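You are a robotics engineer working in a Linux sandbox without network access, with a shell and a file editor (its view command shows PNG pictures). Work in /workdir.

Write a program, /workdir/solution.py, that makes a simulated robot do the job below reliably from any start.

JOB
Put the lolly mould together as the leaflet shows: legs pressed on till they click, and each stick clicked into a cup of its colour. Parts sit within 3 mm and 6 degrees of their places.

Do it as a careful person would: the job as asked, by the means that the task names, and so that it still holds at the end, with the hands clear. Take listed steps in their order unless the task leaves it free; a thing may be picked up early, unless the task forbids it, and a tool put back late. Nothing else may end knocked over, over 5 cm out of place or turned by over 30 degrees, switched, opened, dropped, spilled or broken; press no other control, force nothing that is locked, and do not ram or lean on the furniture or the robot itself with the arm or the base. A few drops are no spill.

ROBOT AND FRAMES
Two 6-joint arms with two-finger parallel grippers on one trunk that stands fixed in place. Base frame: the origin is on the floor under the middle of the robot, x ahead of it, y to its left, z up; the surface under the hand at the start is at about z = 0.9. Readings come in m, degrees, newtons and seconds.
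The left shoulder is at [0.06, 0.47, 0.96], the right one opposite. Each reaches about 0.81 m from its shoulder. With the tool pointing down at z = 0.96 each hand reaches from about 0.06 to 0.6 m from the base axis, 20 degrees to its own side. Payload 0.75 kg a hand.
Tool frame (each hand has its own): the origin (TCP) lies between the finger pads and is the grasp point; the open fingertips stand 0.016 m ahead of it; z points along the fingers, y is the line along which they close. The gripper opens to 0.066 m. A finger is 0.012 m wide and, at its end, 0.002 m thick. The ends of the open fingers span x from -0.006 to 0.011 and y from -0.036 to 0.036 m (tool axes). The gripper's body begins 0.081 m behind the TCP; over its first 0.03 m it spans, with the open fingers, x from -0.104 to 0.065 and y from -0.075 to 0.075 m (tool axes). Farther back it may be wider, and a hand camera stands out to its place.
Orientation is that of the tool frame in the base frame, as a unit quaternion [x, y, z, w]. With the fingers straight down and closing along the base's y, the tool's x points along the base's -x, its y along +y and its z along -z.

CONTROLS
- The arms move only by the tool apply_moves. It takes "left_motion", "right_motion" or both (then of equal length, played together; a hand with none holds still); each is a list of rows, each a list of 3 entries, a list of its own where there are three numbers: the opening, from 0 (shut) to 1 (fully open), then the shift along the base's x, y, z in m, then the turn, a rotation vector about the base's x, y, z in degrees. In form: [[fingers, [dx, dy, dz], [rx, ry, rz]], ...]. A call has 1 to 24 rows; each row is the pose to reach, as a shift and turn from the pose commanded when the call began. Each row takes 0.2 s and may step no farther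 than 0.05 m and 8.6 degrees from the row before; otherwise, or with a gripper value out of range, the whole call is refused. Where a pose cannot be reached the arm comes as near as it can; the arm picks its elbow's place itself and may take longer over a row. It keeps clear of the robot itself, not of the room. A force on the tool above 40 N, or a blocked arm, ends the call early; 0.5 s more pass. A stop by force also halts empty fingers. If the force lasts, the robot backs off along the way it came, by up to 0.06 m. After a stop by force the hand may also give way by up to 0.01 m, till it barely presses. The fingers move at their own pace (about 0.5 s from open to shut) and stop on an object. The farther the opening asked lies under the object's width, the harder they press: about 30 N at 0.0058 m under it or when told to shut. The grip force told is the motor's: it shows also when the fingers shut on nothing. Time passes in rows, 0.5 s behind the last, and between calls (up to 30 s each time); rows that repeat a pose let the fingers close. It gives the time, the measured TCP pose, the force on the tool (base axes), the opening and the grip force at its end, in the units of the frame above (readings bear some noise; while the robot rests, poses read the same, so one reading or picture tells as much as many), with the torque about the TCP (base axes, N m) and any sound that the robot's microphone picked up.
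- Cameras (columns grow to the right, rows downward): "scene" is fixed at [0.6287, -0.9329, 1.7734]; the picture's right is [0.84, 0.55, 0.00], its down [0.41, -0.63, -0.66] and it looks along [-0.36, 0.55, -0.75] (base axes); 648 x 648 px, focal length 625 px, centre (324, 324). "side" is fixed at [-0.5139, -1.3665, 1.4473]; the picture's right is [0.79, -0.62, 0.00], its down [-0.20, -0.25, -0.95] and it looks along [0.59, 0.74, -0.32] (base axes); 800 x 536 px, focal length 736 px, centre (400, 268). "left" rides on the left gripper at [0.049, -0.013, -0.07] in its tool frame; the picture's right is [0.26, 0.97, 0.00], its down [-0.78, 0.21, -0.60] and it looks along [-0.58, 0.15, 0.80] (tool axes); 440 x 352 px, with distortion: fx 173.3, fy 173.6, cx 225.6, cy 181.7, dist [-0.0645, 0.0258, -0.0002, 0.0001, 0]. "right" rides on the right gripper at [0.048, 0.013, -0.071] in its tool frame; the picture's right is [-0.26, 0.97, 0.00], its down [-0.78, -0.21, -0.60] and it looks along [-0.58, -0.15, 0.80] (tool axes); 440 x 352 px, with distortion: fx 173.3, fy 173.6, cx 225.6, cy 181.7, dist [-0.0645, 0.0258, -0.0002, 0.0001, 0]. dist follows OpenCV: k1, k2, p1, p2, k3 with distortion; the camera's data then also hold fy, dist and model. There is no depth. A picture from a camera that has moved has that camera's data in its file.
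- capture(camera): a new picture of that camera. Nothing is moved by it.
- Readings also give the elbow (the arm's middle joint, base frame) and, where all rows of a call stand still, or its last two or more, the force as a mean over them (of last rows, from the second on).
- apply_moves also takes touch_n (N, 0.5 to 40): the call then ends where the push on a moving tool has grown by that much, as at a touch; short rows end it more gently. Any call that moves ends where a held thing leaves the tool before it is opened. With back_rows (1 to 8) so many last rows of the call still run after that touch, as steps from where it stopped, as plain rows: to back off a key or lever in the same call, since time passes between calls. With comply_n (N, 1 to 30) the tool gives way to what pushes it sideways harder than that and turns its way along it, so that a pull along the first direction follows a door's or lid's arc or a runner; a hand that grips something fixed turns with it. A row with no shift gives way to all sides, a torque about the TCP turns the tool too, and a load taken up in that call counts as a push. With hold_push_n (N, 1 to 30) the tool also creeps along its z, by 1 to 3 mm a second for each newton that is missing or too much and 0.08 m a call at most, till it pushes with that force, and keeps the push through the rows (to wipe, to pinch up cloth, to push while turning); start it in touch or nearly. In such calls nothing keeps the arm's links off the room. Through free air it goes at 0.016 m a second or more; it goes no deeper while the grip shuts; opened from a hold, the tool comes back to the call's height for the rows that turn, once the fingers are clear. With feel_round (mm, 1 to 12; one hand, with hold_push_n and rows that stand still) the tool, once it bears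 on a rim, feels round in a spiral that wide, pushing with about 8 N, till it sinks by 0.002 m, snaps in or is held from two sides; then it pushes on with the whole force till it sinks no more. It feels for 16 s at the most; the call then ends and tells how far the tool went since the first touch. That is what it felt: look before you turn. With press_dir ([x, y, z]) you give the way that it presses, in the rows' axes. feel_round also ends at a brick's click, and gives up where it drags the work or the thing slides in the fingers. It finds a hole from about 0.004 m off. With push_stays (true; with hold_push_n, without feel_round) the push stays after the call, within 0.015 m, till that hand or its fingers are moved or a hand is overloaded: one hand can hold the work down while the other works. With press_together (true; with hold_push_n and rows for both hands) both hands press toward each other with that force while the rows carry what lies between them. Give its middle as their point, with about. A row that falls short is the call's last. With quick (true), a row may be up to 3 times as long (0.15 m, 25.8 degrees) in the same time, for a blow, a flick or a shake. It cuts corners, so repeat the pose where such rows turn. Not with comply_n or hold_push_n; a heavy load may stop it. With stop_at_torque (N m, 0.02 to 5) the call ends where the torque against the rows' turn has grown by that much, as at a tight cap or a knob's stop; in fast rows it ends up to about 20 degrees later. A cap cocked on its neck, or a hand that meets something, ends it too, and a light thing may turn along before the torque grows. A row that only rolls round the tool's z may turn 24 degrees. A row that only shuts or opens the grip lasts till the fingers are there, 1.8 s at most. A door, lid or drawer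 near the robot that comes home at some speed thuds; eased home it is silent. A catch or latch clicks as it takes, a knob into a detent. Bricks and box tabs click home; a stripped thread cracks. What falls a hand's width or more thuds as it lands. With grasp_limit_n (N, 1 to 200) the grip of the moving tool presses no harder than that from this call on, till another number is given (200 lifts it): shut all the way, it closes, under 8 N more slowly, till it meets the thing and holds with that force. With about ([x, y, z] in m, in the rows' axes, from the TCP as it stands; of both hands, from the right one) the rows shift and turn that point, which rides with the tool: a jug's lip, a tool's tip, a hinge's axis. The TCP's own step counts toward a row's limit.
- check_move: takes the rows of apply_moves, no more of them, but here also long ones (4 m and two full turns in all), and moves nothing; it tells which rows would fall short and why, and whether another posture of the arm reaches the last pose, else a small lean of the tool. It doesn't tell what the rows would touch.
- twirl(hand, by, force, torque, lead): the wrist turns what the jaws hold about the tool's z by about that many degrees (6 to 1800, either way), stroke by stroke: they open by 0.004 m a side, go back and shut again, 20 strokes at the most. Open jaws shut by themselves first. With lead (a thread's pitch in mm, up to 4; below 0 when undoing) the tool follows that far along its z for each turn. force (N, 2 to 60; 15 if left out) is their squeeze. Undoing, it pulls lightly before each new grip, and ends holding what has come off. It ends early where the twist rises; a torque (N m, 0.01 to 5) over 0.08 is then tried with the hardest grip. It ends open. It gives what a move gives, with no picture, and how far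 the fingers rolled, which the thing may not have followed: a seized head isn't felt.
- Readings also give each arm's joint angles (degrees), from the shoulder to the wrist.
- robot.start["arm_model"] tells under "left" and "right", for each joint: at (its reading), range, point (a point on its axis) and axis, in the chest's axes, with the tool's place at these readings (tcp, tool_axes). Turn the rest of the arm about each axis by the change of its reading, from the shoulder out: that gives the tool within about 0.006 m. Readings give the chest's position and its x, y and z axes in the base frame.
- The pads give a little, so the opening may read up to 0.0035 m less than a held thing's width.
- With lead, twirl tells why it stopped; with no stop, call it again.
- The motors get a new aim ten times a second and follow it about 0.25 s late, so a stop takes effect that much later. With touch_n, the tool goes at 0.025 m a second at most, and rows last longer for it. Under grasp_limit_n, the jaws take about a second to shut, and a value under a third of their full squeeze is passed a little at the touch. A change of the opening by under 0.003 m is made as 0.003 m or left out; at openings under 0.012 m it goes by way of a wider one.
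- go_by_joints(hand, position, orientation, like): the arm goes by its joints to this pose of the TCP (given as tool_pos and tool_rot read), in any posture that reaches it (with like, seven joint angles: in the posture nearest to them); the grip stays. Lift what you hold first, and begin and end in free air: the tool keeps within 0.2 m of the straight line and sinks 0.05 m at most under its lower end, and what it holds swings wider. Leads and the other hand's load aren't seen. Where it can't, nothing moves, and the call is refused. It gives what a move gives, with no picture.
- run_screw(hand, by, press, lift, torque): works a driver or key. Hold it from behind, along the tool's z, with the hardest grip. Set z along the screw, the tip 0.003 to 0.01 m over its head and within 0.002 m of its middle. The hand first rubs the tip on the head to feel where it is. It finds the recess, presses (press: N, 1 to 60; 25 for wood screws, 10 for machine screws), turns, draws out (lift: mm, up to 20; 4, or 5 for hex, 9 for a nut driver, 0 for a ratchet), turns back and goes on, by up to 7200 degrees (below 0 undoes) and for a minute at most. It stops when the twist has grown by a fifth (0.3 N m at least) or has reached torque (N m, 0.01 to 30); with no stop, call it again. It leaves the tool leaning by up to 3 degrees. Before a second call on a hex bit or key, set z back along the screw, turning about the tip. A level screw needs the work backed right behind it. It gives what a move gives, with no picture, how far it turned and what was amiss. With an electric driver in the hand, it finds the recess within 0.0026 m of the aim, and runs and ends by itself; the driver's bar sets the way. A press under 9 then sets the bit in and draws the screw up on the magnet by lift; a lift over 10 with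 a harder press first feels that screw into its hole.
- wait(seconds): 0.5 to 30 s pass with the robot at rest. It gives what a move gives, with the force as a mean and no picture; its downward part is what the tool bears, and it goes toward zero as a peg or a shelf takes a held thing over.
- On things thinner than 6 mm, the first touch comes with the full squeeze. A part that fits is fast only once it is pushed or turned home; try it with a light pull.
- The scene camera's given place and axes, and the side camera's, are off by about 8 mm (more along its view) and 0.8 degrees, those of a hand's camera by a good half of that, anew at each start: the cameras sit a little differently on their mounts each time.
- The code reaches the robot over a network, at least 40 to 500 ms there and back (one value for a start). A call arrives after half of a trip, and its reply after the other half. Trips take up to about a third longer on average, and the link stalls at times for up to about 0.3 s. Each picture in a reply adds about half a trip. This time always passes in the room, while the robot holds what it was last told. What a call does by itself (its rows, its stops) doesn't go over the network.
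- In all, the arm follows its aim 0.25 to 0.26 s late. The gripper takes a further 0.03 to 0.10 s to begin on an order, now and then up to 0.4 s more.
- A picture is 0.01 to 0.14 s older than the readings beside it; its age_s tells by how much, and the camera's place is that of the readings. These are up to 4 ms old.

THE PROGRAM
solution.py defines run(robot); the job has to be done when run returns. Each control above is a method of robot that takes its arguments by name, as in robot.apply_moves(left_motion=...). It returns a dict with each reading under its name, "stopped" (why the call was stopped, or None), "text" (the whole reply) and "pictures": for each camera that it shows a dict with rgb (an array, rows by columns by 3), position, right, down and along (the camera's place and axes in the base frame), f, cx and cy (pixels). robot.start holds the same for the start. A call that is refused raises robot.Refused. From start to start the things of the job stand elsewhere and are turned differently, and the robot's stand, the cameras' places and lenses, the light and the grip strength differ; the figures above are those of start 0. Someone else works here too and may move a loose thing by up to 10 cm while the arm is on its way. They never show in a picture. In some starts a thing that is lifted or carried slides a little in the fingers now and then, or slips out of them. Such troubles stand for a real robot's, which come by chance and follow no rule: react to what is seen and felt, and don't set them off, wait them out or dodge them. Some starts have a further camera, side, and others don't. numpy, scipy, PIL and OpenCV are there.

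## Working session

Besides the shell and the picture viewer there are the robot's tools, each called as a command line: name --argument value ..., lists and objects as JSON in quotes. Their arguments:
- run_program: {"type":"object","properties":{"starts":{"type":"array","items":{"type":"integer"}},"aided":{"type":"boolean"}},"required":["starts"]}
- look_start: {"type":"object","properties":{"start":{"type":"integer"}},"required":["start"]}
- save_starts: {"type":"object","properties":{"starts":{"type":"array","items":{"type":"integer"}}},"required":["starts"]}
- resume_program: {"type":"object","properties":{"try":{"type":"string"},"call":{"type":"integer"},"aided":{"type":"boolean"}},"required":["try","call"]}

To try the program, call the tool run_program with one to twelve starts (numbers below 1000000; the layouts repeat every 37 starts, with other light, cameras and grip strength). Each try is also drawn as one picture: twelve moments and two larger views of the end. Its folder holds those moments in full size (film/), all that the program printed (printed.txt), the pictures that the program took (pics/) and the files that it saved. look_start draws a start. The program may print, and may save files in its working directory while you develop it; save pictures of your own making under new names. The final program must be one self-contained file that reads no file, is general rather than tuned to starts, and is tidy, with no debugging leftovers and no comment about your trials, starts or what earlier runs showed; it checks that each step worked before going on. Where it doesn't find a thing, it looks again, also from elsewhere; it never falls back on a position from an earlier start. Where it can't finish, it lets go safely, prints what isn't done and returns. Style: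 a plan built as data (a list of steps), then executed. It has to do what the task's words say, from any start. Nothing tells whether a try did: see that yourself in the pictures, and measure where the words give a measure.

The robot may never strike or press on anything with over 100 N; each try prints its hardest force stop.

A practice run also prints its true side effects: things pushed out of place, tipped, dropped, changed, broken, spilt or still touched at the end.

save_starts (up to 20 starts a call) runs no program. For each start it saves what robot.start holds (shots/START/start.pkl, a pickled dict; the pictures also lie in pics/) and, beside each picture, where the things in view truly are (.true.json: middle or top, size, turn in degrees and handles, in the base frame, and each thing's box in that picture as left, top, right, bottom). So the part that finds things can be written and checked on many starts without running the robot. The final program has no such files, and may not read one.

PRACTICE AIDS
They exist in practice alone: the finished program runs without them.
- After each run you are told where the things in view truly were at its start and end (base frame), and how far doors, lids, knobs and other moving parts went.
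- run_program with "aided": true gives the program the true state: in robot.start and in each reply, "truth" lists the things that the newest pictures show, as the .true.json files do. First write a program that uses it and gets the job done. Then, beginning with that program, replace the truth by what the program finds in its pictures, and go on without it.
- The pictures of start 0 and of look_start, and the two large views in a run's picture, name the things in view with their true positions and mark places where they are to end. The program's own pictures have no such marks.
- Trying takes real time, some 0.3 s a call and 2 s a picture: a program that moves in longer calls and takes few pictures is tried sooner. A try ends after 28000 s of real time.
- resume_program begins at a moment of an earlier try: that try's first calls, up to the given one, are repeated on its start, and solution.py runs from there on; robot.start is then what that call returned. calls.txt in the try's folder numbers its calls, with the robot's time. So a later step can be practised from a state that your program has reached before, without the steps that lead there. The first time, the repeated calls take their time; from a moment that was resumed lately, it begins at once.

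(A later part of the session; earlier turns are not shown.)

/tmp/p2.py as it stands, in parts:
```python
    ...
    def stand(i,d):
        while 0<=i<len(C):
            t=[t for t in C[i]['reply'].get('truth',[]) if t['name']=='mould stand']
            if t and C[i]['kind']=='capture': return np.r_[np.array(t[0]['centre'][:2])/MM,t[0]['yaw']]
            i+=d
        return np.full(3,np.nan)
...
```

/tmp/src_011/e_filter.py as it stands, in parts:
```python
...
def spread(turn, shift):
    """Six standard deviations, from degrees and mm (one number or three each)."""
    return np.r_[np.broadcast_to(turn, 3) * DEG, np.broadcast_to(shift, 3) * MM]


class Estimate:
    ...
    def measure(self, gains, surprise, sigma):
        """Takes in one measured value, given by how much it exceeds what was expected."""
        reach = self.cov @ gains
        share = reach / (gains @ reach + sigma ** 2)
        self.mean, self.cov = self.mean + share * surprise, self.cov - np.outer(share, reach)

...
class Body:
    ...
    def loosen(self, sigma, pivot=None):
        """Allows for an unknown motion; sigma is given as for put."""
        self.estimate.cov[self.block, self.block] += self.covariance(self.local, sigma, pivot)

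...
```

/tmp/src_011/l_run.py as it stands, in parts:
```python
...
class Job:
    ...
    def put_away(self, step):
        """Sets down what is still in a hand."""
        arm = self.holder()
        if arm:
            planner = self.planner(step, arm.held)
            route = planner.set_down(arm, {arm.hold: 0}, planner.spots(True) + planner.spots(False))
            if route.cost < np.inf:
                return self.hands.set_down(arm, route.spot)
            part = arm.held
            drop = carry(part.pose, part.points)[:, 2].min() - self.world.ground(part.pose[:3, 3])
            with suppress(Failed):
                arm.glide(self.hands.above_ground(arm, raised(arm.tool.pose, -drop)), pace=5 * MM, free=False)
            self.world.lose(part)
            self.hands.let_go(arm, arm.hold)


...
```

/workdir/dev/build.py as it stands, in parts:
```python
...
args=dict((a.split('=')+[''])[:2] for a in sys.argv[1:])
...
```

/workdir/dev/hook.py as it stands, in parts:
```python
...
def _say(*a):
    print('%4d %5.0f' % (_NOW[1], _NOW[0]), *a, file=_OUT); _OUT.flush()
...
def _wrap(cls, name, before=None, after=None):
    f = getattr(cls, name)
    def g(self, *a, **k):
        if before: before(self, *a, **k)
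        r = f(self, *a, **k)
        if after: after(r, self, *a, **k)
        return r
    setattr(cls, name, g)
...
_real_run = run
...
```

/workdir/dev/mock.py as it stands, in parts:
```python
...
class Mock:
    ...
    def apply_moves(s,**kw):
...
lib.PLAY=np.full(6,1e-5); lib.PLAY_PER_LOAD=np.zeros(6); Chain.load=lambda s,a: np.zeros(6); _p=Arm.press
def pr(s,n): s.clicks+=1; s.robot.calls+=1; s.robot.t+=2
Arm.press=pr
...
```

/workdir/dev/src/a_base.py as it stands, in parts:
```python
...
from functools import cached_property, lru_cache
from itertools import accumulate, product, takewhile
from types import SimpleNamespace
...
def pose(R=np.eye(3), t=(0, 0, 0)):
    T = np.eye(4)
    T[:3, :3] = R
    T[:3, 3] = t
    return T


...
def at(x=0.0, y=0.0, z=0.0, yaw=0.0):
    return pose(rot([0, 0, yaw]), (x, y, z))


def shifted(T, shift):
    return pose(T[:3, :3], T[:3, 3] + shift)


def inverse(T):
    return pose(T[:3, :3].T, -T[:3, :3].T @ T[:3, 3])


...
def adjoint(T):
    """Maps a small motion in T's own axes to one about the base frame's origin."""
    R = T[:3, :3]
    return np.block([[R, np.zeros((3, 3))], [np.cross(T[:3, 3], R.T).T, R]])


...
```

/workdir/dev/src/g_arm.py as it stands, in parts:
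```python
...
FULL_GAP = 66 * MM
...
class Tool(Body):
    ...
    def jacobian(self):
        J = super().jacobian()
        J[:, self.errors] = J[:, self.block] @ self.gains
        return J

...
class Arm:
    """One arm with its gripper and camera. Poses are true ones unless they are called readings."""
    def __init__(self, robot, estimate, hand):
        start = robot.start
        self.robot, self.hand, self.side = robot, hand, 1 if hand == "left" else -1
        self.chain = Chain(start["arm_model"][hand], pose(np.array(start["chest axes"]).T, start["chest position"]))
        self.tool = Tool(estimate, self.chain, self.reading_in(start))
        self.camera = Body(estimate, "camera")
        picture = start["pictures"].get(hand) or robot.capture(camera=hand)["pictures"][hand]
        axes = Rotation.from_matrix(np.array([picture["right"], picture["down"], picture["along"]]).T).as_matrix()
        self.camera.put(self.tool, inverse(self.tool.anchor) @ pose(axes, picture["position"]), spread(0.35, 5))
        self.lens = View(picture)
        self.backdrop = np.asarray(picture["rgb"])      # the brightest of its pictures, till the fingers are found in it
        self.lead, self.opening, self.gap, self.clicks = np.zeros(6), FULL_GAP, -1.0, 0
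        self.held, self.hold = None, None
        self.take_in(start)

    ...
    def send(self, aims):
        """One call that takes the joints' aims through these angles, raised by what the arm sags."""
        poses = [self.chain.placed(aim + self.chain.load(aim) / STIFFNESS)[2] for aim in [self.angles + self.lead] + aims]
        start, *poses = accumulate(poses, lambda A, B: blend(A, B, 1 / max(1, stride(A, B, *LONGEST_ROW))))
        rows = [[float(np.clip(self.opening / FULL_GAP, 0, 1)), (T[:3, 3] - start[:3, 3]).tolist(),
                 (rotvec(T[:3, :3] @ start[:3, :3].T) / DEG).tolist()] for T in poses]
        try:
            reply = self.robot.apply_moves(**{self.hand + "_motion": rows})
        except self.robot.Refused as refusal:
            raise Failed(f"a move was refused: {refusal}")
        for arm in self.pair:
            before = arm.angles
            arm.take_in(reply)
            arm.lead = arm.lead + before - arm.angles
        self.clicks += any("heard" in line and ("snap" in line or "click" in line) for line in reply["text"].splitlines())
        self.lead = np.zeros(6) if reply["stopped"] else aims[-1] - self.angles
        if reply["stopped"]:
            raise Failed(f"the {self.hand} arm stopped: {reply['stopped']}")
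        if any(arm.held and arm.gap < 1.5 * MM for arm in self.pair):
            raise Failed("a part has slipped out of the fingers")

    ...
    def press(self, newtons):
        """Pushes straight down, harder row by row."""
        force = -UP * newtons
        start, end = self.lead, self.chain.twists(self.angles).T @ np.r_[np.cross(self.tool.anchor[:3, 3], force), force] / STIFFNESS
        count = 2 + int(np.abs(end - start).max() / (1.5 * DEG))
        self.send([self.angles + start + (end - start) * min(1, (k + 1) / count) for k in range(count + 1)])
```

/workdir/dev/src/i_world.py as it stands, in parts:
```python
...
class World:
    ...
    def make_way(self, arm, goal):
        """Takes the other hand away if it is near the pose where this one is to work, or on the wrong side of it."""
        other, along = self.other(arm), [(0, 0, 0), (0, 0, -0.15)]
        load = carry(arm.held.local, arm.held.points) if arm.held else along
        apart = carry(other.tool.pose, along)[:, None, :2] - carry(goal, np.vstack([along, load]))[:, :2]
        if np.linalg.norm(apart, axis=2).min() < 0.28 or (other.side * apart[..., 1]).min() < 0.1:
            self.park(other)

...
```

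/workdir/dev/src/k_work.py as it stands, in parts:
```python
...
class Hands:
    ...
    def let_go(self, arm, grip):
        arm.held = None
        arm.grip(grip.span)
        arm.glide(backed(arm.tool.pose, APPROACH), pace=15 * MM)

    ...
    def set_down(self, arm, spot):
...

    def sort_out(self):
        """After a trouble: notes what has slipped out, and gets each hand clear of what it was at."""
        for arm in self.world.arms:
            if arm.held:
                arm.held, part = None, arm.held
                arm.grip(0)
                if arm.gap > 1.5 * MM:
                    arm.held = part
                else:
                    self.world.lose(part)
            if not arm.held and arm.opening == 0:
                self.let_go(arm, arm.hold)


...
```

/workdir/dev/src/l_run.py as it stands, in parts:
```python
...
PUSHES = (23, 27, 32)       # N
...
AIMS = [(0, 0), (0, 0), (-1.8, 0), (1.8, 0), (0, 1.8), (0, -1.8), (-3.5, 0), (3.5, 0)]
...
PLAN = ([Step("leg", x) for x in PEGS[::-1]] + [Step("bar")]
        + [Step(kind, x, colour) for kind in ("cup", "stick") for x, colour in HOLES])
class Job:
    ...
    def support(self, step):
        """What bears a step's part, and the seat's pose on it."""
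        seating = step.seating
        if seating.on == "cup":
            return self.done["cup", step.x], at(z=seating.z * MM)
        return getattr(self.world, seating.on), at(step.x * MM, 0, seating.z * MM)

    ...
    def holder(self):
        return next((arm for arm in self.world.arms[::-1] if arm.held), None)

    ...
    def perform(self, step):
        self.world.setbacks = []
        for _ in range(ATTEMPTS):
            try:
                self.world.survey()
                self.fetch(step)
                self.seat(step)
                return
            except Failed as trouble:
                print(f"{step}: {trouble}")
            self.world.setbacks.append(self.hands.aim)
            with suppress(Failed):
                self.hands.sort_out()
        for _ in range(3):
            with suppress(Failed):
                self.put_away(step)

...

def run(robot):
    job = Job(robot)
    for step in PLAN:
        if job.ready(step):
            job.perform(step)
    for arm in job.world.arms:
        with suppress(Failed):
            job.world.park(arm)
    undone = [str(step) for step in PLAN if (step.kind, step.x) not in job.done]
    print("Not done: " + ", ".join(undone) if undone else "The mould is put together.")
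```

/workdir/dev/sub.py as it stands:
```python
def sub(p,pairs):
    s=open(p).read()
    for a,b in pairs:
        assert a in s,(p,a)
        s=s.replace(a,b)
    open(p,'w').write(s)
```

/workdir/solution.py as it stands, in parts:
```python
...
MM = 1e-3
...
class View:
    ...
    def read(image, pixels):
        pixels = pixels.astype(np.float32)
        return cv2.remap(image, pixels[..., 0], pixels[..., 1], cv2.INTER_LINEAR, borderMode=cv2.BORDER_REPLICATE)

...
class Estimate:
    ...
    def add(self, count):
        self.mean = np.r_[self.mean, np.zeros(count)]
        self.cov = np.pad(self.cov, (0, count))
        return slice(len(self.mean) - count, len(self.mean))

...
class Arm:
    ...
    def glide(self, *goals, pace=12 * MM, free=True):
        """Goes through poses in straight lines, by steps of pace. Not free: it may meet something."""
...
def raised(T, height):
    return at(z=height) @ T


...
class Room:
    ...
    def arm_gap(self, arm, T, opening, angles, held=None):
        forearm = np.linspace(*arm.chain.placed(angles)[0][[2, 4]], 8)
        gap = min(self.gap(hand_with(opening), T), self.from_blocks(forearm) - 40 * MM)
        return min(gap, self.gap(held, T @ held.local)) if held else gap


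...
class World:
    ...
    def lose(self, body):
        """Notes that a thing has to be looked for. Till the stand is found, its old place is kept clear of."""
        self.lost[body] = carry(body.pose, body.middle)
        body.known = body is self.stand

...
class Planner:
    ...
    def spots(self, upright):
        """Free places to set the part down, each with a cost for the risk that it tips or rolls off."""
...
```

View /workdir/runs/017_start101/film.png

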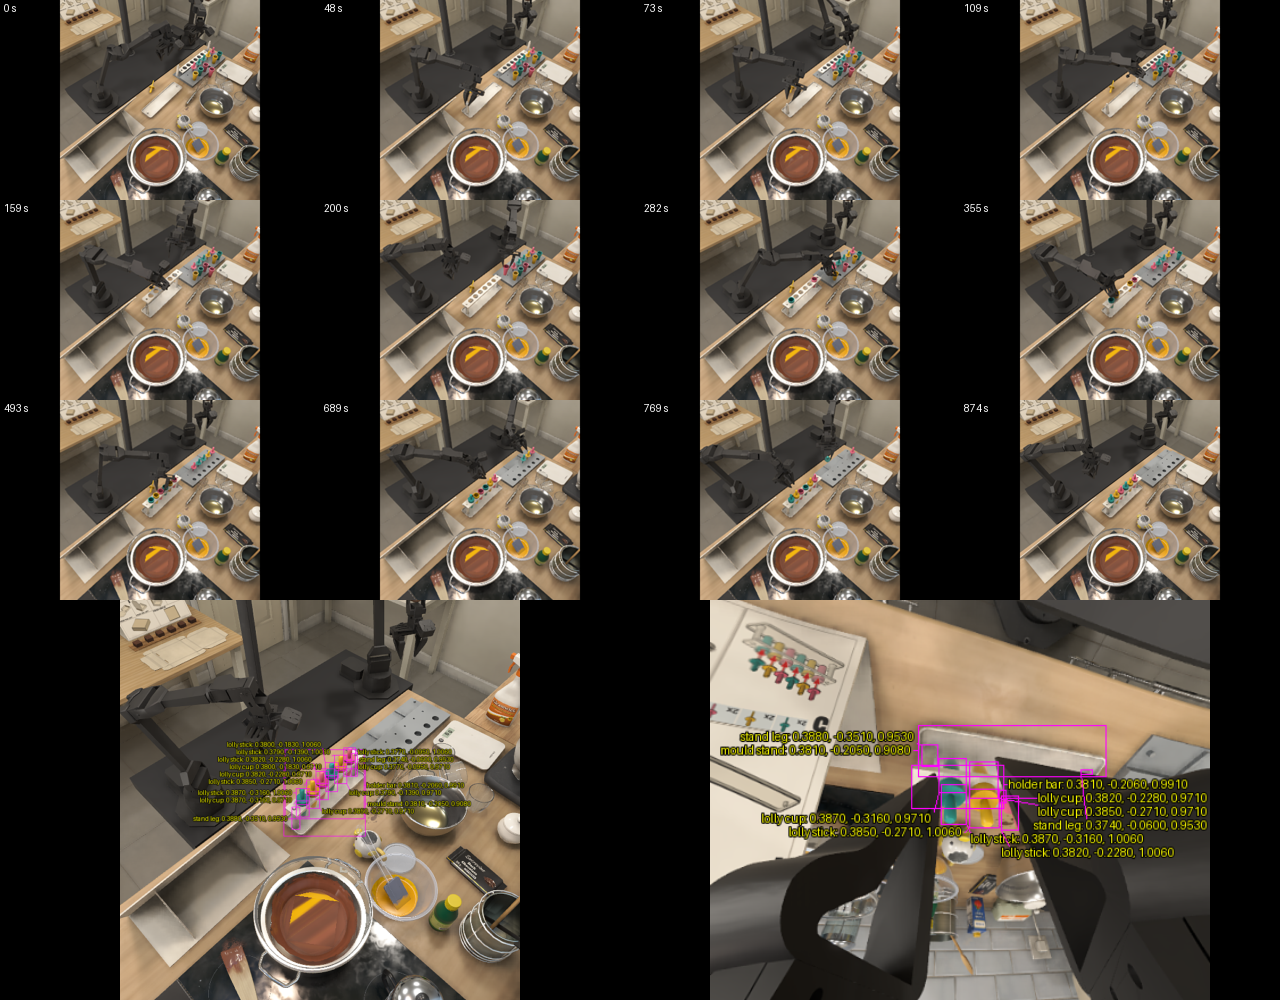

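```bash
cd /workdir/dev; sed -n 40,200p src/a_base.py; cat src/b_shapes.py src/d_view.py
```

```text
def turns(axis, angles):
    """Rotations about one axis by an array of angles."""
    K, angles = np.cross(np.eye(3), axis), np.asarray(angles)[..., None, None]
    return np.eye(3) + np.sin(angles) * K + (1 - np.cos(angles)) * K @ K


def rotvec(R):
    return Rotation.from_matrix(R[:3, :3]).as_rotvec()


def at(x=0.0, y=0.0, z=0.0, yaw=0.0):
    return pose(rot([0, 0, yaw]), (x, y, z))


def shifted(T, shift):
    return pose(T[:3, :3], T[:3, 3] + shift)


def inverse(T):
    return pose(T[:3, :3].T, -T[:3, :3].T @ T[:3, 3])


def carry(T, points):
    return np.asarray(points) @ T[:3, :3].T + T[:3, 3]


def nudge(T, d):
    """T turned by d[:3] and shifted by d[3:], both in its own axes."""
    return T @ pose(rot(d[:3]), d[3:])


def unit(v):
    return v / np.maximum(np.linalg.norm(v, axis=-1, keepdims=True), 1e-12)


def adjoint(T):
    """Maps a small motion in T's own axes to one about the base frame's origin."""
    R = T[:3, :3]
    return np.block([[R, np.zeros((3, 3))], [np.cross(T[:3, 3], R.T).T, R]])


def turn_onto(a, b):
    """The shortest rotation that takes direction a to direction b."""
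    axis = np.cross(a, b)
    return rot(unit(axis) * np.arctan2(np.linalg.norm(axis), a @ b))


def angle_between(a, b):
    return np.arctan2(np.linalg.norm(np.cross(a, b)), a @ b)


def yaw_of(T):
    return np.arctan2(T[1, 0], T[0, 0])


def stride(A, B, length, angle):
    """The way from pose A to pose B, measured in steps of this length and angle."""
    step = inverse(A) @ B
    return max(np.linalg.norm(step[:3, 3]) / length, np.linalg.norm(rotvec(step)) / angle)


def blend(A, B, s):
    """The pose that lies the share s of the way from A to B."""
    turn = rotvec(B[:3, :3] @ A[:3, :3].T)
    return pose(rot(turn * s) @ A[:3, :3], A[:3, 3] + s * (B[:3, 3] - A[:3, 3]))


# ---------------------------------------------------------------- shapes
# outline(eye, step) gives the edge points seen from eye, with tangents and outward directions;
# hides(eye, points, grow) tells which lines of sight pass through the shape;
# distance(points) is the distance from its surface; points lie on it. All in the owner's frame.

def dotted(a, b, spacing):
    return np.linspace(a, b, 2 + int(np.linalg.norm(b - a) / spacing))


class Lathe:
    """A solid of revolution; the profile (r, z in mm) runs from the bottom's middle to the top's."""

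    def __init__(self, profile, centre=(0, 0), look=None):
        self.profile = np.array(profile, float) * MM
        self.centre = np.array([centre[0], centre[1], 0.0]) * MM
        self.look = look
        self.runs = np.diff(self.profile, axis=0)
        self.normals = unit(np.stack([self.runs[:, 1], -self.runs[:, 0]], 1))
        rings = np.vstack([dotted(a, b, 12 * MM) for a, b in zip(self.profile[1:-2], self.profile[2:-1])])
        self.points = self.centre + np.array([(r * np.cos(a), r * np.sin(a), z) for r, z in np.unique(rings, axis=0)
                                              for a in np.linspace(0, 2 * np.pi, 4 + int(r / (1.5 * MM)), endpoint=False)])

    def outline(self, eye, step):
        eye = eye - self.centre
        reach, heading = np.hypot(eye[0], eye[1]) + 1e-9, np.arctan2(eye[1], eye[0])
        rows = []
        for i, ((r, z), run, (nr, nz)) in enumerate(zip(self.profile, self.runs, self.normals)):
            length = np.hypot(*run)
            cosine = (r * nr - nz * (eye[2] - z)) / (nr * reach) if abs(nr) > 1e-6 else 2.0
            if abs(cosine) < 1 and length > 0.7 * step:
                count = max(1, int(length / step))
                s = (np.arange(count) + 0.5) / count
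                for side in (-1, 1):
                    a = heading + side * np.arccos(cosine)
                    out = np.array([np.cos(a), np.sin(a), 0.0])
                    P = np.outer(r + s * run[0], out) + np.outer(z + s * run[1], UP)
                    rows.append(np.hstack([P, np.tile(np.r_[unit(run[0] * out + run[1] * UP), nr * out + nz * UP], (count, 1))]))
            before = self.normals[i - 1]
            if i and before[0] * nz - before[1] * nr > 1e-6:
                a = np.linspace(0, 2 * np.pi, max(10, int(2 * np.pi * r / step)), endpoint=False)
                out = np.stack([np.cos(a + heading), np.sin(a + heading), 0 * a], 1)
                facing = [n[0] * (reach * np.cos(a) - r) + n[1] * (eye[2] - z) > 0 for n in (before, (nr, nz))]
                ring = np.hstack([r * out + z * UP, np.cross(UP, out), (before[0] + nr) * out + (before[1] + nz) * UP])
                rows.append(ring[facing[0] != facing[1]])
        rows = np.vstack(rows) if rows else np.zeros((0, 9))
        rows[:, :3] += self.centre
        return rows

    def hides(self, eye, points, grow):
        eye = eye - self.centre
        ray = points - self.centre - eye
        rise = np.where(np.abs(ray[:, 2]) < 1e-9, 1e-9, ray[:, 2])
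        tall = self.runs[:, 1] + 2 * min(grow, 0) > 0
        r, z, dr, dz = np.hstack([self.profile[:-1], self.runs])[tall].T[:, :, None]
        low, high = (z - grow - eye[2]) / rise, (z + dz + grow - eye[2]) / rise
        first = np.maximum(np.minimum(low, high), 0)
        last = np.minimum(np.maximum(low, high), 1 - 3 * max(grow, 0) / np.linalg.norm(ray, axis=1))
        r0, r1 = r + grow + dr / dz * (eye[2] - z), dr / dz * rise
        a = ray[:, 0] ** 2 + ray[:, 1] ** 2 - r1 ** 2
        b = ray[:, :2] @ eye[:2] - r0 * r1
        t = np.stack([first, last, np.minimum(np.maximum(-b / np.maximum(a, 1e-12), first), last)])
        return ((first < last) & ((a * t * t + 2 * b * t + eye[:2] @ eye[:2] - r0 * r0).min(0) < 0)).any(0)

    def distance(self, points):
        local = points - self.centre
        rz = np.stack([np.hypot(local[..., 0], local[..., 1]), local[..., 2]], -1)[..., None, :] - self.profile[:-1]
        s = np.clip((rz * self.runs).sum(-1) / (self.runs ** 2).sum(-1), 0, 1)
        gap = np.linalg.norm(rz - s[..., None] * self.runs, axis=-1).min(-1)
        radius = np.interp(local[..., 2], self.profile[:, 1] + np.arange(len(self.profile)) * 1e-9, self.profile[:, 0])
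        return np.where(rz[..., 0, 0] < radius, -gap, gap)


class Block:
    """The convex hull of some corners (mm). It hides things and is in the way, but has no outline."""
    look = None

    def __init__(self, corners, spacing=15):
        corners = np.array(corners, float) * MM
        hull = ConvexHull(corners)
        self.planes = np.unique(hull.equations.round(6), axis=0)
        edges = [np.intersect1d(hull.simplices[i], hull.simplices[j]) for i, near in enumerate(hull.neighbors) for j in near
                 if i < j and hull.equations[i, :3] @ hull.equations[j, :3] < 0.99]
        self.points = np.unique(np.vstack([dotted(*corners[edge], spacing * MM) for edge in edges]), axis=0)

    def hides(self, eye, points, grow):
        start = self.planes[:, :3] @ eye + self.planes[:, 3] - grow
        if start.max() < 8 * MM:        # the camera's own housing
            return np.zeros(len(points), bool)
        rate = (points - eye) @ self.planes[:, :3].T
        t = -start / np.where(np.abs(rate) < 1e-12, 1e-12, rate)
        enter = np.where(rate < 0, t, 0).max(1)
        leave = np.where(rate < 0, 1, t).min(1)
        return enter < np.minimum(leave, 1 - 3 * max(grow, 0) / np.linalg.norm(points - eye, axis=1))

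    def distance(self, points):
        return (points @ self.planes[:, :3].T + self.planes[:, 3]).max(-1)


class Plate(Block):
    """A level block with a row of holes (mm) along x, through which things can be seen."""

    def __init__(self, corners, holes, radius):
        super().__init__(corners)
        self.holes, self.radius = np.outer(holes, [MM, 0]), radius * MM

    def hides(self, eye, points, grow):
        ray = points - eye
        crossings = np.array([eye[:2] + ray[:, :2] * (z - eye[2]) / np.minimum(ray[:, 2:], -1e-6) for z in np.unique(self.points[:, 2])])
        through = np.linalg.norm(crossings[:, :, None] - self.holes, axis=-1) < self.radius
        return super().hides(eye, points, grow) & ~through.all(0).any(1)


class Edge:
    """A line (corners in mm) round a level face, which lies to its left.

    seen: "always"; "far" where the wall below it faces away; "near" where that wall faces the eye.
    """
    points = np.zeros((0, 3))

    def __init__(self, corners, look, seen="always", closed=True):
        corners = np.array(corners, float) * MM
        self.corners = np.vstack([corners, corners[:1]]) if closed else corners
        self.look, self.seen = look, seen
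        self.runs = np.diff(self.corners, axis=0)
        self.marks = np.r_[0, np.cumsum(np.linalg.norm(self.runs, axis=1))]

    def outline(self, eye, step):
        count = max(8, int(self.marks[-1] / step))
        s = (np.arange(count) + 0.5) / count * self.marks[-1]
        i = np.searchsorted(self.marks, s) - 1
        along = unit(self.runs[i])
        P = self.corners[i] + along * (s - self.marks[i])[:, None]
        out = np.cross(along, UP)
        near = ((eye - P) * out).sum(1) > 0
        keep = {"always": near | True, "far": ~near, "near": near}[self.seen]
        return np.hstack([P, along, out])[keep]


def box(xs, ys, zs):
    return Block([(x, y, z) for x in xs for y in ys for z in zs])


def rectangle(xs, ys, z):
    return [(xs[0], ys[0], z), (xs[1], ys[0], z), (xs[1], ys[1], z), (xs[0], ys[1], z)]


def rounded(half_x, half_y, radius, z):
    return [(sx * (half_x - radius) + radius * np.cos(a), sy * (half_y - radius) + radius * np.sin(a), z)
            for k, (sx, sy) in enumerate([(1, 1), (-1, 1), (-1, -1), (1, -1)])
            for a in np.linspace(k, k + 1, 7) * np.pi / 2]


def hole(x, y, z, radius):
    return [(x + radius * np.cos(a), y - radius * np.sin(a), z) for a in np.linspace(0, 2 * np.pi, 36, endpoint=False)]


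# ---------------------------------------------------------------- pictures

# How an edge looks: weights of red, green and blue for a value that falls from inside to outside.
# Other looks are a colour's name, "any" for every edge, and "pale", which prefers those against the wood.
LOOKS = {"bright": (0.33, 0.33, 0.33), "dark": (-0.33, -0.33, -0.33), "white": (-0.35, 0.15, 1.0), "grey": (-1.0, 0.0, 1.0)}


def ramp(value, low, high):
    return np.clip((value - low) / (high - low), 0, 1)


class View:
    """One picture with its lens."""

    def __init__(self, picture):
        self.image = cv2.GaussianBlur(np.asarray(picture["rgb"], np.float32), (0, 0), 0.7)
        self.size = np.array(self.image.shape[1::-1])
        self.focal = np.array([picture["f"], picture.get("fy", picture["f"])])
        self.centre = np.array([picture["cx"], picture["cy"]])
        self.distortion = np.array(picture.get("dist", np.zeros(5)), float)
        hue, saturation, value = cv2.split(cv2.cvtColor(self.image / 255, cv2.COLOR_RGB2HSV))

        def near(middle, half):
            return ramp(np.abs((hue - middle + 180) % 360 - 180), half + 6, half - 6) * ramp(value, 0.10, 0.18)
        self.shares = {"pink": near(340, 26) * ramp(saturation, 0.18, 0.34),
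                       "yellow": near(46, 15) * ramp(saturation + 0.13 * ramp(hue, 34, 42), 0.52, 0.68),
                       "teal": near(170, 35) * ramp(saturation, 0.18, 0.36)}
        self.masks = {colour: np.float32(binary_fill_holes(share > 0.4)) for colour, share in self.shares.items()}     # cups are dark inside
        self.coolness = np.log((self.image[..., 2] + 8) / (self.image[..., 0] + 8))
        self.fields, self.fits = {}, {}

    def project(self, points):
        """Pixels of points given in the camera's axes."""
        xy = points[..., :2] / np.maximum(points[..., 2:], 1e-4)
        r2 = np.minimum((xy ** 2).sum(-1, keepdims=True), 5.0)
        k1, k2, p1, p2, k3 = self.distortion
        x, y = xy[..., :1], xy[..., 1:]
        skew = np.concatenate([2 * p1 * x * y + p2 * (r2 + 2 * x * x), p1 * (r2 + 2 * y * y) + 2 * p2 * x * y], -1)
        return (xy * (1 + r2 * (k1 + r2 * (k2 + r2 * k3))) + skew) * self.focal + self.centre

    def rays(self, pixels):
        """Lines of sight of pixels, in the camera's axes."""
        rays = np.concatenate([(pixels - self.centre) / self.focal, np.ones(pixels.shape[:-1] + (1,))], -1)
        for _ in range(12):
            rays[..., :2] += (pixels - self.project(rays)) / self.focal
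        return rays

    def contains(self, pixels, margin=3):
        return ((pixels > margin) & (pixels < self.size - 1 - margin)).all(-1)

    @staticmethod
    def read(image, pixels):
        pixels = pixels.astype(np.float32)
        return cv2.remap(image, pixels[..., 0], pixels[..., 1], cv2.INTER_LINEAR, borderMode=cv2.BORDER_REPLICATE)

    def field(self, look, blur):
        """Where edges of this look face (as x + iy), evened out in strength and blurred, for coarse searches."""
        if (look, blur) not in self.fields:
            if look in COLOURS:
                value = cv2.GaussianBlur(self.shares[look], (0, 0), 0.8) * 100
            elif look == "dark":
                value = -45 * np.log(self.image.mean(2).clip(25, 130))
            elif look in ("white", "pale"):
                value = 100 * self.coolness
            else:
                value = self.image @ np.float32(LOOKS.get(look, LOOKS["bright"]))
            fall = -np.dstack(np.gradient(value)[::-1])
            strength = np.linalg.norm(fall, axis=2, keepdims=True)
            fall = cv2.GaussianBlur((fall * strength / (strength ** 2 + 25)).astype(np.float32), (0, 0), blur) * blur / 1.2
            self.fields[look, blur] = np.pad(fall[1:-1, 1:-1, 0] + 1j * fall[1:-1, 1:-1, 1], 1)
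        return self.fields[look, blur]

    def agreement(self, pixels, normals, looks, blur):
        """How well each row of pixels lies on edges that face the normals' way."""
        total = np.zeros(len(pixels))
        column, row = (np.rint(pixels[..., k].clip(0, self.size[k] - 1)).astype(np.int32) for k in (0, 1))
        index = row * int(self.size[0]) + column
        for look in set(looks):
            chosen = looks == look
            facing = (self.field(look, blur).take(index[:, chosen]) * (normals[chosen] @ [1, -1j]).astype(np.complex64)).real
            total += (np.abs(facing) * 0.6 if look == "any" else facing).sum(1)
        return total / len(looks)

    def shows(self, colour, pixels):
        """The share of some pixels that have a colour."""
        return self.read(self.masks[colour], pixels[None]).mean()

    def find_edges(self, pixels, normals, looks, reach):
        """For each point: the offset of the best edge along its normal, how clear that edge is,
        and whether the point lies amid its own colour, where no edge can be expected."""
        offsets = np.arange(-reach - 2.5, reach + 2.6, 0.5)
        lines = pixels[:, None] + offsets[:, None] * normals[:, None]
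        beside = (normals[:, ::-1] * [1, -1])[:, None]
        profile = sum(self.read(self.image, lines + k * beside) for k in (-1, 0, 1)) / 3
        fall = profile[:, 2:-6] - profile[:, 6:-2]
        strength = np.linalg.norm(fall, axis=2) * 0.58
        gate = np.ones_like(strength)
        amid = np.zeros(len(pixels), bool)
        for look in set(looks):
            chosen = looks == look
            if look in LOOKS:
                strength[chosen] = fall[chosen] @ np.float32(LOOKS[look])
            if look == "dark":
                gate[chosen] = ramp(profile[chosen, :-8].mean(2), 110, 70) * ramp(profile[chosen, 8:].mean(2), 70, 100)
            elif look in ("white", "pale"):
                coolness = self.read(self.coolness, lines[chosen])
                gate[chosen] = ramp(coolness[:, :-8] - coolness[:, 8:], 0.04, 0.14).clip(0.4 * (look == "pale"))
            elif look in COLOURS:
                share = self.read(self.shares[look], lines[chosen])
                inside = self.read(self.shares[look], lines[chosen] - normals[chosen, None])
                gate[chosen] = (0.55 + 0.45 * np.maximum(share, inside)[:, :-8]) * (1 - share[:, 8:])
                amid[chosen] = share[:, len(offsets) // 2 - 3:len(offsets) // 2 + 5].min(1) > 0.5
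        before, here, after = strength[:, :-2], strength[:, 1:-1], strength[:, 2:]
        clear = np.where((here >= before) & (here > after), gate[:, 1:-1] * ramp(here, 3, 8) * here / (np.abs(here) + 10), 0)
        best = (clear * np.exp(-0.5 * (offsets[5:-5] / reach) ** 2)).argmax(1)
        before, here, after, clear = (a[np.arange(len(best)), best] for a in (before, here, after, clear))
        fine = 0.25 * (after - before) / np.maximum(2 * here - before - after, 1e-6)
        return offsets[5:-5][best] + fine.clip(-0.25, 0.25), clear, amid
```

```bash
cd /workdir/dev; python3 - <<'E'
from sub import sub
s=open('src/l_run.py').read()
i=s.index("        for _ in range(3):\n            with suppress(Failed):\n                self.put_away(step)"); j=s.index("\n\ndef run(robot)")
s=s[:i]+'''        while self.holder():
            self.put_away(step, self.holder())

    def put_away(self, step, arm):
        """Sets down what is still in a hand: on a free spot, or else on what lies below it."""
        planner = self.planner(step, arm.held)
        route = planner.set_down(arm, {arm.hold: 0}, planner.spots(True) + planner.spots(False))
        with suppress(Failed):
            if route.cost < np.inf:
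                self.hands.set_down(arm, route.spot)
        if arm.held:
            self.hands.lay_off(arm)
'''+s[j:]
open('src/l_run.py','w').write(s)
sub('src/k_work.py',[('''    def sort_out(self):''','''    def lay_off(self, arm):
        """Lowers the held part as far as there is room, and lets go."""
        room = self.world.room(arm.tool, arm.held)
        lowered = (raised(arm.tool.pose, -drop) for drop in np.arange(0, 1, 3 * MM))
        with suppress(Failed):
            arm.glide(next(T for T in lowered if room.arm_gap(arm, T, arm.gap, arm.angles, arm.held) < 5 * MM), pace=6 * MM)
        self.world.lose(arm.held)
        with suppress(Failed):
            self.let_go(arm, arm.hold)

    def sort_out(self):''')])
E
python3 build.py final; python3 - <<'E'
import ast,re,collections
src=open('/workdir/solution.py').read(); t=ast.parse(src)
words=collections.Counter(re.findall(r'[A-Za-z_]\w*',src))
names=set()
for n in ast.walk(t):
    if isinstance(n,(ast.FunctionDef,ast.ClassDef)): names.add(n.name)
    if isinstance(n,ast.Name) and isinstance(n.ctx,ast.Store): names.add(n.id)
    if isinstance(n,ast.Attribute) and isinstance(n.ctx,ast.Store): names.add(n.attr)
    if isinstance(n,ast.arg): names.add(n.arg)
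    if isinstance(n,ast.alias): names.add(n.asname or n.name)
print([n for n in names if words[n]<2])
for f in ast.walk(t):
    if isinstance(f,ast.FunctionDef):
        loads={n.id for n in ast.walk(f) if isinstance(n,ast.Name) and isinstance(n.ctx,ast.Load)}
        st={n.id for n in ast.walk(f) if isinstance(n,ast.Name) and isinstance(n.ctx,ast.Store)}|{a.arg for a in f.args.args}
        u=st-loads-{'_','self'}
        if u: print(f.name,u)
loads={n.attr for n in ast.walk(t) if isinstance(n,ast.Attribute) and isinstance(n.ctx,ast.Load)}
print({n.attr for n in ast.walk(t) if isinstance(n,ast.Attribute) and isinstance(n.ctx,ast.Store)}-loads)
print(max(len(l) for l in src.split('\n')), sum(len(l)>140 for l in src.split('\n')), len(src))
E
sed -n '/^class Seating/,$p' /workdir/solution.py
```

```text
2066 lines
['__call__', '__bool__']
outline {'eye'}
set()
143 3 105635
class Seating:
    """How a kind of part is fitted. Lengths are in mm, heights count from the seat."""

    def __init__(self, on, z, halts, end, inside, pushes=0, rim=None, vague=None):
        self.on, self.z = on, z     # what bears it, and the seat's height on that
        self.halts = halts          # the heights at which it is lined up, with tolerances
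        self.end = end              # how far it is then lowered
        self.inside = inside        # how low it gets only when it is in
        self.pushes = pushes        # how often it is pressed at first, if it has to click
        self.rim = rim              # how high it stands when it has missed by a little
        self.vague = vague          # how well the hand's own camera should tell the seat's place


SEATINGS = {
    "leg": Seating("stand", STAND_FLOOR, [(36, 8), (19, 1.1)], end=7, inside=10.5, pushes=3, rim=13.5, vague=0.4),
    "bar": Seating("stand", STAND_FLOOR + SHOULDER, [(48, 8), (21, 1.1)], end=0, inside=5),
    "cup": Seating("bar", BAR_TOP - COLLAR, [(75, 3.5), (25, 2.5)], end=2, inside=17, vague=1.0),
    "stick": Seating("cup", CUP_TOP - DISC, [(64, 6), (13, 1.2)], end=0, inside=3.2, pushes=1, rim=5.6, vague=0.45),
}
PUSHES = (23, 27, 32)       # N
# Where to aim (mm beside the seat, in the part's axes) when a part does not go in.
AIMS = [(0, 0), (0, 0), (-1.8, 0), (1.8, 0), (0, 1.8), (0, -1.8), (-3.5, 0), (3.5, 0)]
ATTEMPTS = 8


class Step:
    """One part to fit: its kind, its place along the stand (mm, toward the robot's right) and its colour."""

    def __init__(self, kind, x=0, colour=None):
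        self.kind, self.x, self.colour, self.seating = kind, x, colour, SEATINGS[kind]

    def __str__(self):
        return " ".join(filter(None, [self.colour, self.kind, f"at {self.x} mm"]))


# The leaflet's steps. Its colours run from left to right; the holes are filled from the ends inward.
HOLES = sorted(zip(CUP_HOLES, COLOURS * 2), key=lambda hole: -abs(hole[0]))
PLAN = ([Step("leg", x) for x in PEGS[::-1]] + [Step("bar")]
        + [Step(kind, x, colour) for kind in ("cup", "stick") for x, colour in HOLES])


class Job:
    def __init__(self, robot):
        self.world = World(robot)
        self.hands = Hands(self.world)
        self.done = {}      # the fitted part for each (kind, x)

    def ready(self, step):
        """Whether what bears the step's part is in place."""
        needs = {"leg": [], "bar": [("leg", x) for x in PEGS], "cup": [("bar", 0)], "stick": [("cup", step.x)]}
        return all(need in self.done for need in needs[step.kind])

    def support(self, step):
        """What bears a step's part, and the seat's pose on it."""
        seating = step.seating
        if seating.on == "cup":
            return self.done["cup", step.x], at(z=seating.z * MM)
        return getattr(self.world, seating.on), at(step.x * MM, 0, seating.z * MM)

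    def planner(self, step, part, leeway=True):
        support, local = self.support(step)
        return Planner(self.world, part, support, support.pose @ local, step.seating, leeway)

    def holder(self):
        return next((arm for arm in self.world.arms[::-1] if arm.held), None)

    def candidates(self, step):
        """The part that is in a hand, or else the loose ones that suit the step, from right to left."""
        world, arm = self.world, self.holder()
        loose = [part for part in world.parts if part not in world.seated and (part.kind, part.colour) == (step.kind, step.colour)]
        if not any(part.known for part in loose):
            world.find(loose[0], world.kit.pose[:3, 3])
        return [arm.held] if arm else sorted((part for part in loose if part.known), key=lambda part: part.pose[1, 3])

    def choose(self, step, parts):
        """A planner and a route for one of some parts. Loose ones that have no route are to be looked at anew."""
        arm = self.holder()
        for leeway, part in product([True] if arm else [False, True], parts):
            planner = self.planner(step, part, leeway)
            route = planner.from_hand(arm) if arm else planner.from_rest()
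            if route.cost < np.inf:
                return planner, route
        for part in [] if arm else parts:
            self.world.lose(part)
        raise Failed(f"no {step.kind} can be brought to its place")

    def fetch(self, step):
        """Gets a part for the step into the right hand."""
        parts = self.candidates(step)
        for _ in range(4):
            planner, route = self.choose(step, parts)
            if not self.holder():
                self.hands.take(route.arm, planner.part, route.grip, route.spin)
            if route.then == "hand over":
                self.hands.hand_over(planner)
            if route.then != "set down":
                return
            self.hands.set_down(route.arm, route.spot)
            parts = [planner.part]
        raise Failed(f"the {planner.part} did not get to the right hand")

    def observe(self, support):
        """Looks at the held part and at what is to bear it. The bar hides that from its own hand, so the other one looks."""
        world, part = self.world, self.world.right.held
        view = self.hands.check_hold(world.right, support)
        if part is world.bar:
            view = world.look(world.left, part)
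        trusted, self.hands.doubted = part is self.hands.doubted, part
        if not trusted and not view.fits[part] and view.fits[part].count > 24:
            raise Failed(f"the {part} is not seen in the fingers")
        fits = [result for body, result in view.fits.items() if body is world.stand or body in world.seated]
        if max(result.score for result in fits) < 0.5 and sum(result.count for result in fits) > 40:
            world.lose(world.stand)
            raise Failed("the stand is not where it was")

    def push_home(self, step, support, target, misses):
        """Lowers the lined-up part and presses it if it has to click, more readily after misses. Tells whether it is home."""
        world, arm, seating = self.world, self.world.right, step.seating
        part, clicks = arm.held, arm.clicks
        with suppress(Failed):
            arm.glide(carrying(arm, target(), seating.end), pace=5 * MM, free=False)
        part.loosen(spread([0.3, 3, 0.3], [1, 0.2, 1]), PINCH)
        if part is world.bar:
            world.stand.loosen(spread([0, 0, 0.3], [1, 1, 0]))
            self.observe(world.stand)
        above = part.off(target())[1]
        home = above < (seating.inside + 0.4 * misses * bool(seating.pushes)) * MM
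        if seating.pushes:
            if home:
                for newtons in takewhile(lambda _: arm.clicks == clicks, PUSHES[:seating.pushes + misses // 3]):
                    with suppress(Failed):
                        arm.press(newtons)
                arm.press(0)
            home = arm.clicks > clicks
            if not home and abs(seating.rim * MM - above) < 4 * MM:     # it has stood on the rim, which tells its height
                motion = adjoint(inverse(part.pose)) @ (part.jacobian() - support.jacobian())
                world.estimate.measure(motion[5], seating.rim * MM - above, 0.8 * MM)
        world.stand.loosen(spread([0, 0, 0.8], [2.5, 2.5, 0]) / (1 if seating.on == "stand" else 2))
        return home

    def insert(self, step, support, local):
        """Lines the held part up and pushes it home, feeling round its place if it does not go in."""
        arm = self.world.right
        for number, aim in enumerate(AIMS):
            def target():
                return support.pose @ local @ at(*np.multiply(aim, MM))
            for index, (height, tolerance) in enumerate(step.seating.halts):
                if index:
                    arm.glide(carrying(arm, target(), height), pace=9 * MM)
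                if index or not number:
                    self.hands.line_up(arm, target, height, tolerance, lambda: self.observe(support))
            if self.push_home(step, support, target, number):
                return
        if step.kind in ("leg", "cup"):     # these can be stood up and taken anew
            arm.hold = Grip(step.kind, arm.hold.tool, arm.hold.width, seats=False)
        raise Failed(f"the {arm.held} does not go in")

    def seat(self, step):
        world, hands, arm = self.world, self.hands, self.world.right
        part, grip = arm.held, arm.hold
        support, local = self.support(step)
        rise, (_, i) = step.seating.halts[0][0], self.planner(step, part).fitting(grip)
        if i is None:
            raise Failed(f"the {part} cannot be fitted with this grip")
        local = local @ grip.spins[i]
        hands.aim = support.pose @ local @ grip.tool
        world.make_way(arm, hands.aim)
        world.travel(arm, carrying(arm, support.pose @ local, rise + 3))
        if part is world.bar:
            world.face(world.left, carry(world.stand.pose, [-0.05, 0, 0.08]), 0.27, slant=36 * DEG)
        try:
            self.insert(step, support, local)
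        except Failed:
            arm.glide(raised(arm.tool.pose, max(0, rise * MM - part.off(support.pose @ local)[1])))
            raise
        part.put(support, local, spread(1.5, 1.5))
        hands.let_go(arm, grip)
        world.make_way(arm, hands.aim)
        if not step.seating.pushes:
            self.verify(part, support, local)
        part.put(support, local, spread(0.1, 0.3) if part is world.bar else spread(0.5, [0.5, 0.5, 0.3]))
        self.done[step.kind, step.x] = part
        if step.kind == "leg":
            world.join(part, step.x)
        else:
            world.seated.add(part)

    def verify(self, part, support, local):
        """Sees that a part which does not click has stayed in its place, if need be from farther off too."""
        world, arm = self.world, self.world.right
        for distance in (None, 0.18, 0.26):
            if distance:
                world.inspect(arm, carry(part.pose, part.middle), distance)
            if world.look(arm, part).fits[part]:
                beside, above, tilt = part.off(support.pose @ local)
                if beside < 4.5 * MM and abs(above) < 3.5 * MM and tilt < 5 * DEG:
                    return
        world.lose(part)
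        raise Failed(f"the {part} does not sit in its place")

    def perform(self, step):
        self.world.setbacks = []
        for _ in range(ATTEMPTS):
            try:
                self.world.survey()
                self.fetch(step)
                self.seat(step)
                return
            except Failed as trouble:
                print(f"{step}: {trouble}")
            self.world.setbacks.append(self.hands.aim)
            with suppress(Failed):
                self.hands.sort_out()
        while self.holder():
            self.put_away(step, self.holder())

    def put_away(self, step, arm):
        """Sets down what is still in a hand: on a free spot, or else on what lies below it."""
        planner = self.planner(step, arm.held)
        route = planner.set_down(arm, {arm.hold: 0}, planner.spots(True) + planner.spots(False))
        with suppress(Failed):
            if route.cost < np.inf:
                self.hands.set_down(arm, route.spot)
        if arm.held:
            self.hands.lay_off(arm)


def run(robot):
    job = Job(robot)
    for step in PLAN:
        if job.ready(step):
            job.perform(step)
    for arm in job.world.arms:
        with suppress(Failed):
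            job.world.park(arm)
    undone = [str(step) for step in PLAN if (step.kind, step.x) not in job.done]
    print("Not done: " + ", ".join(undone) if undone else "The mould is put together.")
```

```bash
cd /workdir/dev; python3 - <<'E'
from sub import sub
sub('src/g_arm.py',[("self.lead, self.opening, self.gap, self.clicks = np.zeros(6), FULL_GAP, -1.0, 0","self.lead, self.opening, self.gap, self.clicked = np.zeros(6), FULL_GAP, -1.0, False"),
("self.clicks += any(","self.clicked |= any(")])
sub('src/l_run.py',[("        part, clicks = arm.held, arm.clicks\n","        part = arm.held\n"),
('''        home = above < (seating.inside + 0.4 * misses * bool(seating.pushes)) * MM
        if seating.pushes:
            if home:
                for newtons in takewhile(lambda _: arm.clicks == clicks, PUSHES[:seating.pushes + misses // 3]):
                    with suppress(Failed):
                        arm.press(newtons)
                arm.press(0)
            home = arm.clicks > clicks
            if not home and abs(seating.rim * MM - above) < 4 * MM:     # it has stood on the rim, which tells its height
                motion = adjoint(inverse(part.pose)) @ (part.jacobian() - support.jacobian())
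                world.estimate.measure(motion[5], seating.rim * MM - above, 0.8 * MM)
        world.stand.loosen(spread([0, 0, 0.8], [2.5, 2.5, 0]) / (1 if seating.on == "stand" else 2))
        return home
''','''        if seating.pushes and above < (seating.inside + 0.4 * misses) * MM:
            for newtons in PUSHES[:seating.pushes + misses // 3] + (0,):
                if not (arm.clicked and newtons):
                    with suppress(Failed):
                        arm.press(newtons)
        if seating.pushes and not arm.clicked and abs(seating.rim * MM - above) < 4 * MM:       # the rim tells its height
            motion = adjoint(inverse(part.pose)) @ (part.jacobian() - support.jacobian())
            world.estimate.measure(motion[5], seating.rim * MM - above, 0.8 * MM)
        world.stand.loosen(spread([0, 0, 0.8], [2.5, 2.5, 0]) / (1 if seating.on == "stand" else 2))
        return arm.clicked if seating.pushes else above < seating.inside * MM
'''),
('''        arm = self.world.right
        for number, aim in enumerate(AIMS):''','''        arm = self.world.right
        arm.clicked = False
        for number, aim in enumerate(AIMS):'''),
('''        hands.let_go(arm, grip)
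        world.make_way(arm, hands.aim)
        if not''','''        with suppress(Failed):
            hands.let_go(arm, grip)
            world.make_way(arm, hands.aim)
        if not'''),
("except Failed as trouble:","except (Failed, ValueError) as trouble:"),
('''    def seat(self, step):
''','''    def seat(self, step):
        """Fits the part that the right hand holds, lets go of it and notes the step as done."""
'''),
('''    def perform(self, step):
''','''    def perform(self, step):
        """Does one step of the plan, starting over after each trouble. It leaves the hands empty."""
'''),
('''class Job:
''','''class Job:
    """Carries out the plan's steps and keeps track of those that are done."""

'''),
])
sub('src/a_base.py',[(", product, takewhile",", product")])
sub('mock.py',[("s.clicks+=1","s.clicked=True")])
E
python3 build.py final; awk 'length>135 {print FILENAME": "FNR": "$0}' src/*.py
cat > chaos.py <<'E'
# development only: self-made mishaps, to practise the recoveries
def experiment(robot):
    import random
    rng = random.Random(int(np.asarray(robot.start['pictures']['left']['rgb']).sum()))
    steps = [(s.kind, s.x) for s in PLAN]; plan = {}
    def shift(): a = rng.uniform(0, 6.28); r = rng.uniform(.04, .08); return r * np.cos(a), r * np.sin(a), rng.uniform(-.2, .2)
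    plan[rng.choice(steps[:3])] = rng.choice([('drop', 'right'), ('drop', 'left'), ('stand', shift())])
    plan[rng.choice(steps[3:9])] = ('drop', rng.choice(['left', 'right']))
    plan[rng.choice(steps[9:])] = ('drop', rng.choice(['left', 'right']))
    plan.setdefault(rng.choice(steps[3:]), ('stand', shift())); _say('PLAN', plan); now = [None]
    def pending(what):
        e = plan.get(now[0]); return e[1] if e and e[0] == what else None
    _wrap(Job, 'perform', lambda self, step: now.__setitem__(0, (step.kind, step.x)))
    def seat(self, step):
        d = pending('stand')
        if d:
            del plan[now[0]]; s = self.world.stand; s.anchor = shifted(s.anchor, [d[0], d[1], 0]) @ at(yaw=d[2]); _say('!! CHAOS    stand belief moved', d)
    _wrap(Job, 'seat', seat)
    follow = Arm.follow
    def follow2(self, path, free=True):
        if pending('drop') == self.hand and self.held and len(path) > 7 and free:
            del plan[now[0]]; k = int(len(path) * rng.uniform(.1, .6)) + 1; follow(self, path[:k], free); _say('!! CHAOS    drop', self.held, self.held.pose[:3, 3] / MM)
            row = lambda g: [g, [0, 0, 0], [0, 0, 0]]
            self.robot.apply_moves(**{self.hand + '_motion': [row(min(1, self.gap / FULL_GAP + .45))] * 4 + [row(0)] * 4})
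            path = path[k:]
        follow(self, path, free)
    Arm.follow = follow2
    _real_run(robot)
E
```

```text
2069 lines
src/b_shapes.py: 109:         crossings = np.array([eye[:2] + ray[:, :2] * (z - eye[2]) / np.minimum(ray[:, 2:], -1e-6) for z in np.unique(self.points[:, 2])])
src/c_models.py: 33:     rim = [box((-155, 155), (y, y + 2), (0, 12.5)) for y in (-42, 40)] + [box((x, x + 2), (-32, 32), (0, 12.5)) for x in (-164.5, 162.5)]
src/d_view.py: 29:         self.masks = {colour: np.float32(binary_fill_holes(share > 0.4)) for colour, share in self.shares.items()}     # cups are dark inside
src/h_room.py: 86:         return [[T] + [within_reach(arm, raised(backed(T, back), rise))] * bool(rise) for T, (rise, back) in zip((start, goal), detours)]
src/i_world.py: 118:         if not (self.try_travel(arm, goal) or not other.held and self.try_travel(other, parking(other)) and self.try_travel(arm, goal)):
src/i_world.py: 287:                 if not (visible > 0.45 and coloured > 0.7 and result.score > 0.4 if colour else result and result.hits >= MIN_HITS[kind]):
src/i_world.py: 298:             if stats[label, cv2.CC_STAT_AREA] * (depth / view.focal[0] / MM) ** 2 > 250 and in_work_area(self.in_kit(eye + ray * depth), 20):
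src/j_routes.py: 77:         screens = [SimpleNamespace(**vars(body), pose=T) for body, T in ((self.part, place), (hand_with(grip.width), place @ grip.tool))]
src/j_routes.py: 80:             gains = Outline(world.right.lens, camera, body, screens + [world.stand, *world.seated]).gains() @ adjoint(pose(t=self.seat[:3, 3]))
src/j_routes.py: 164:             spots = [(1.0, at(x * MM, y * MM, z * MM, yaw * DEG) @ lying(kind)[0]) for x, y, z in LYING_SPOTS for yaw in range(0, 360, 45)]
```

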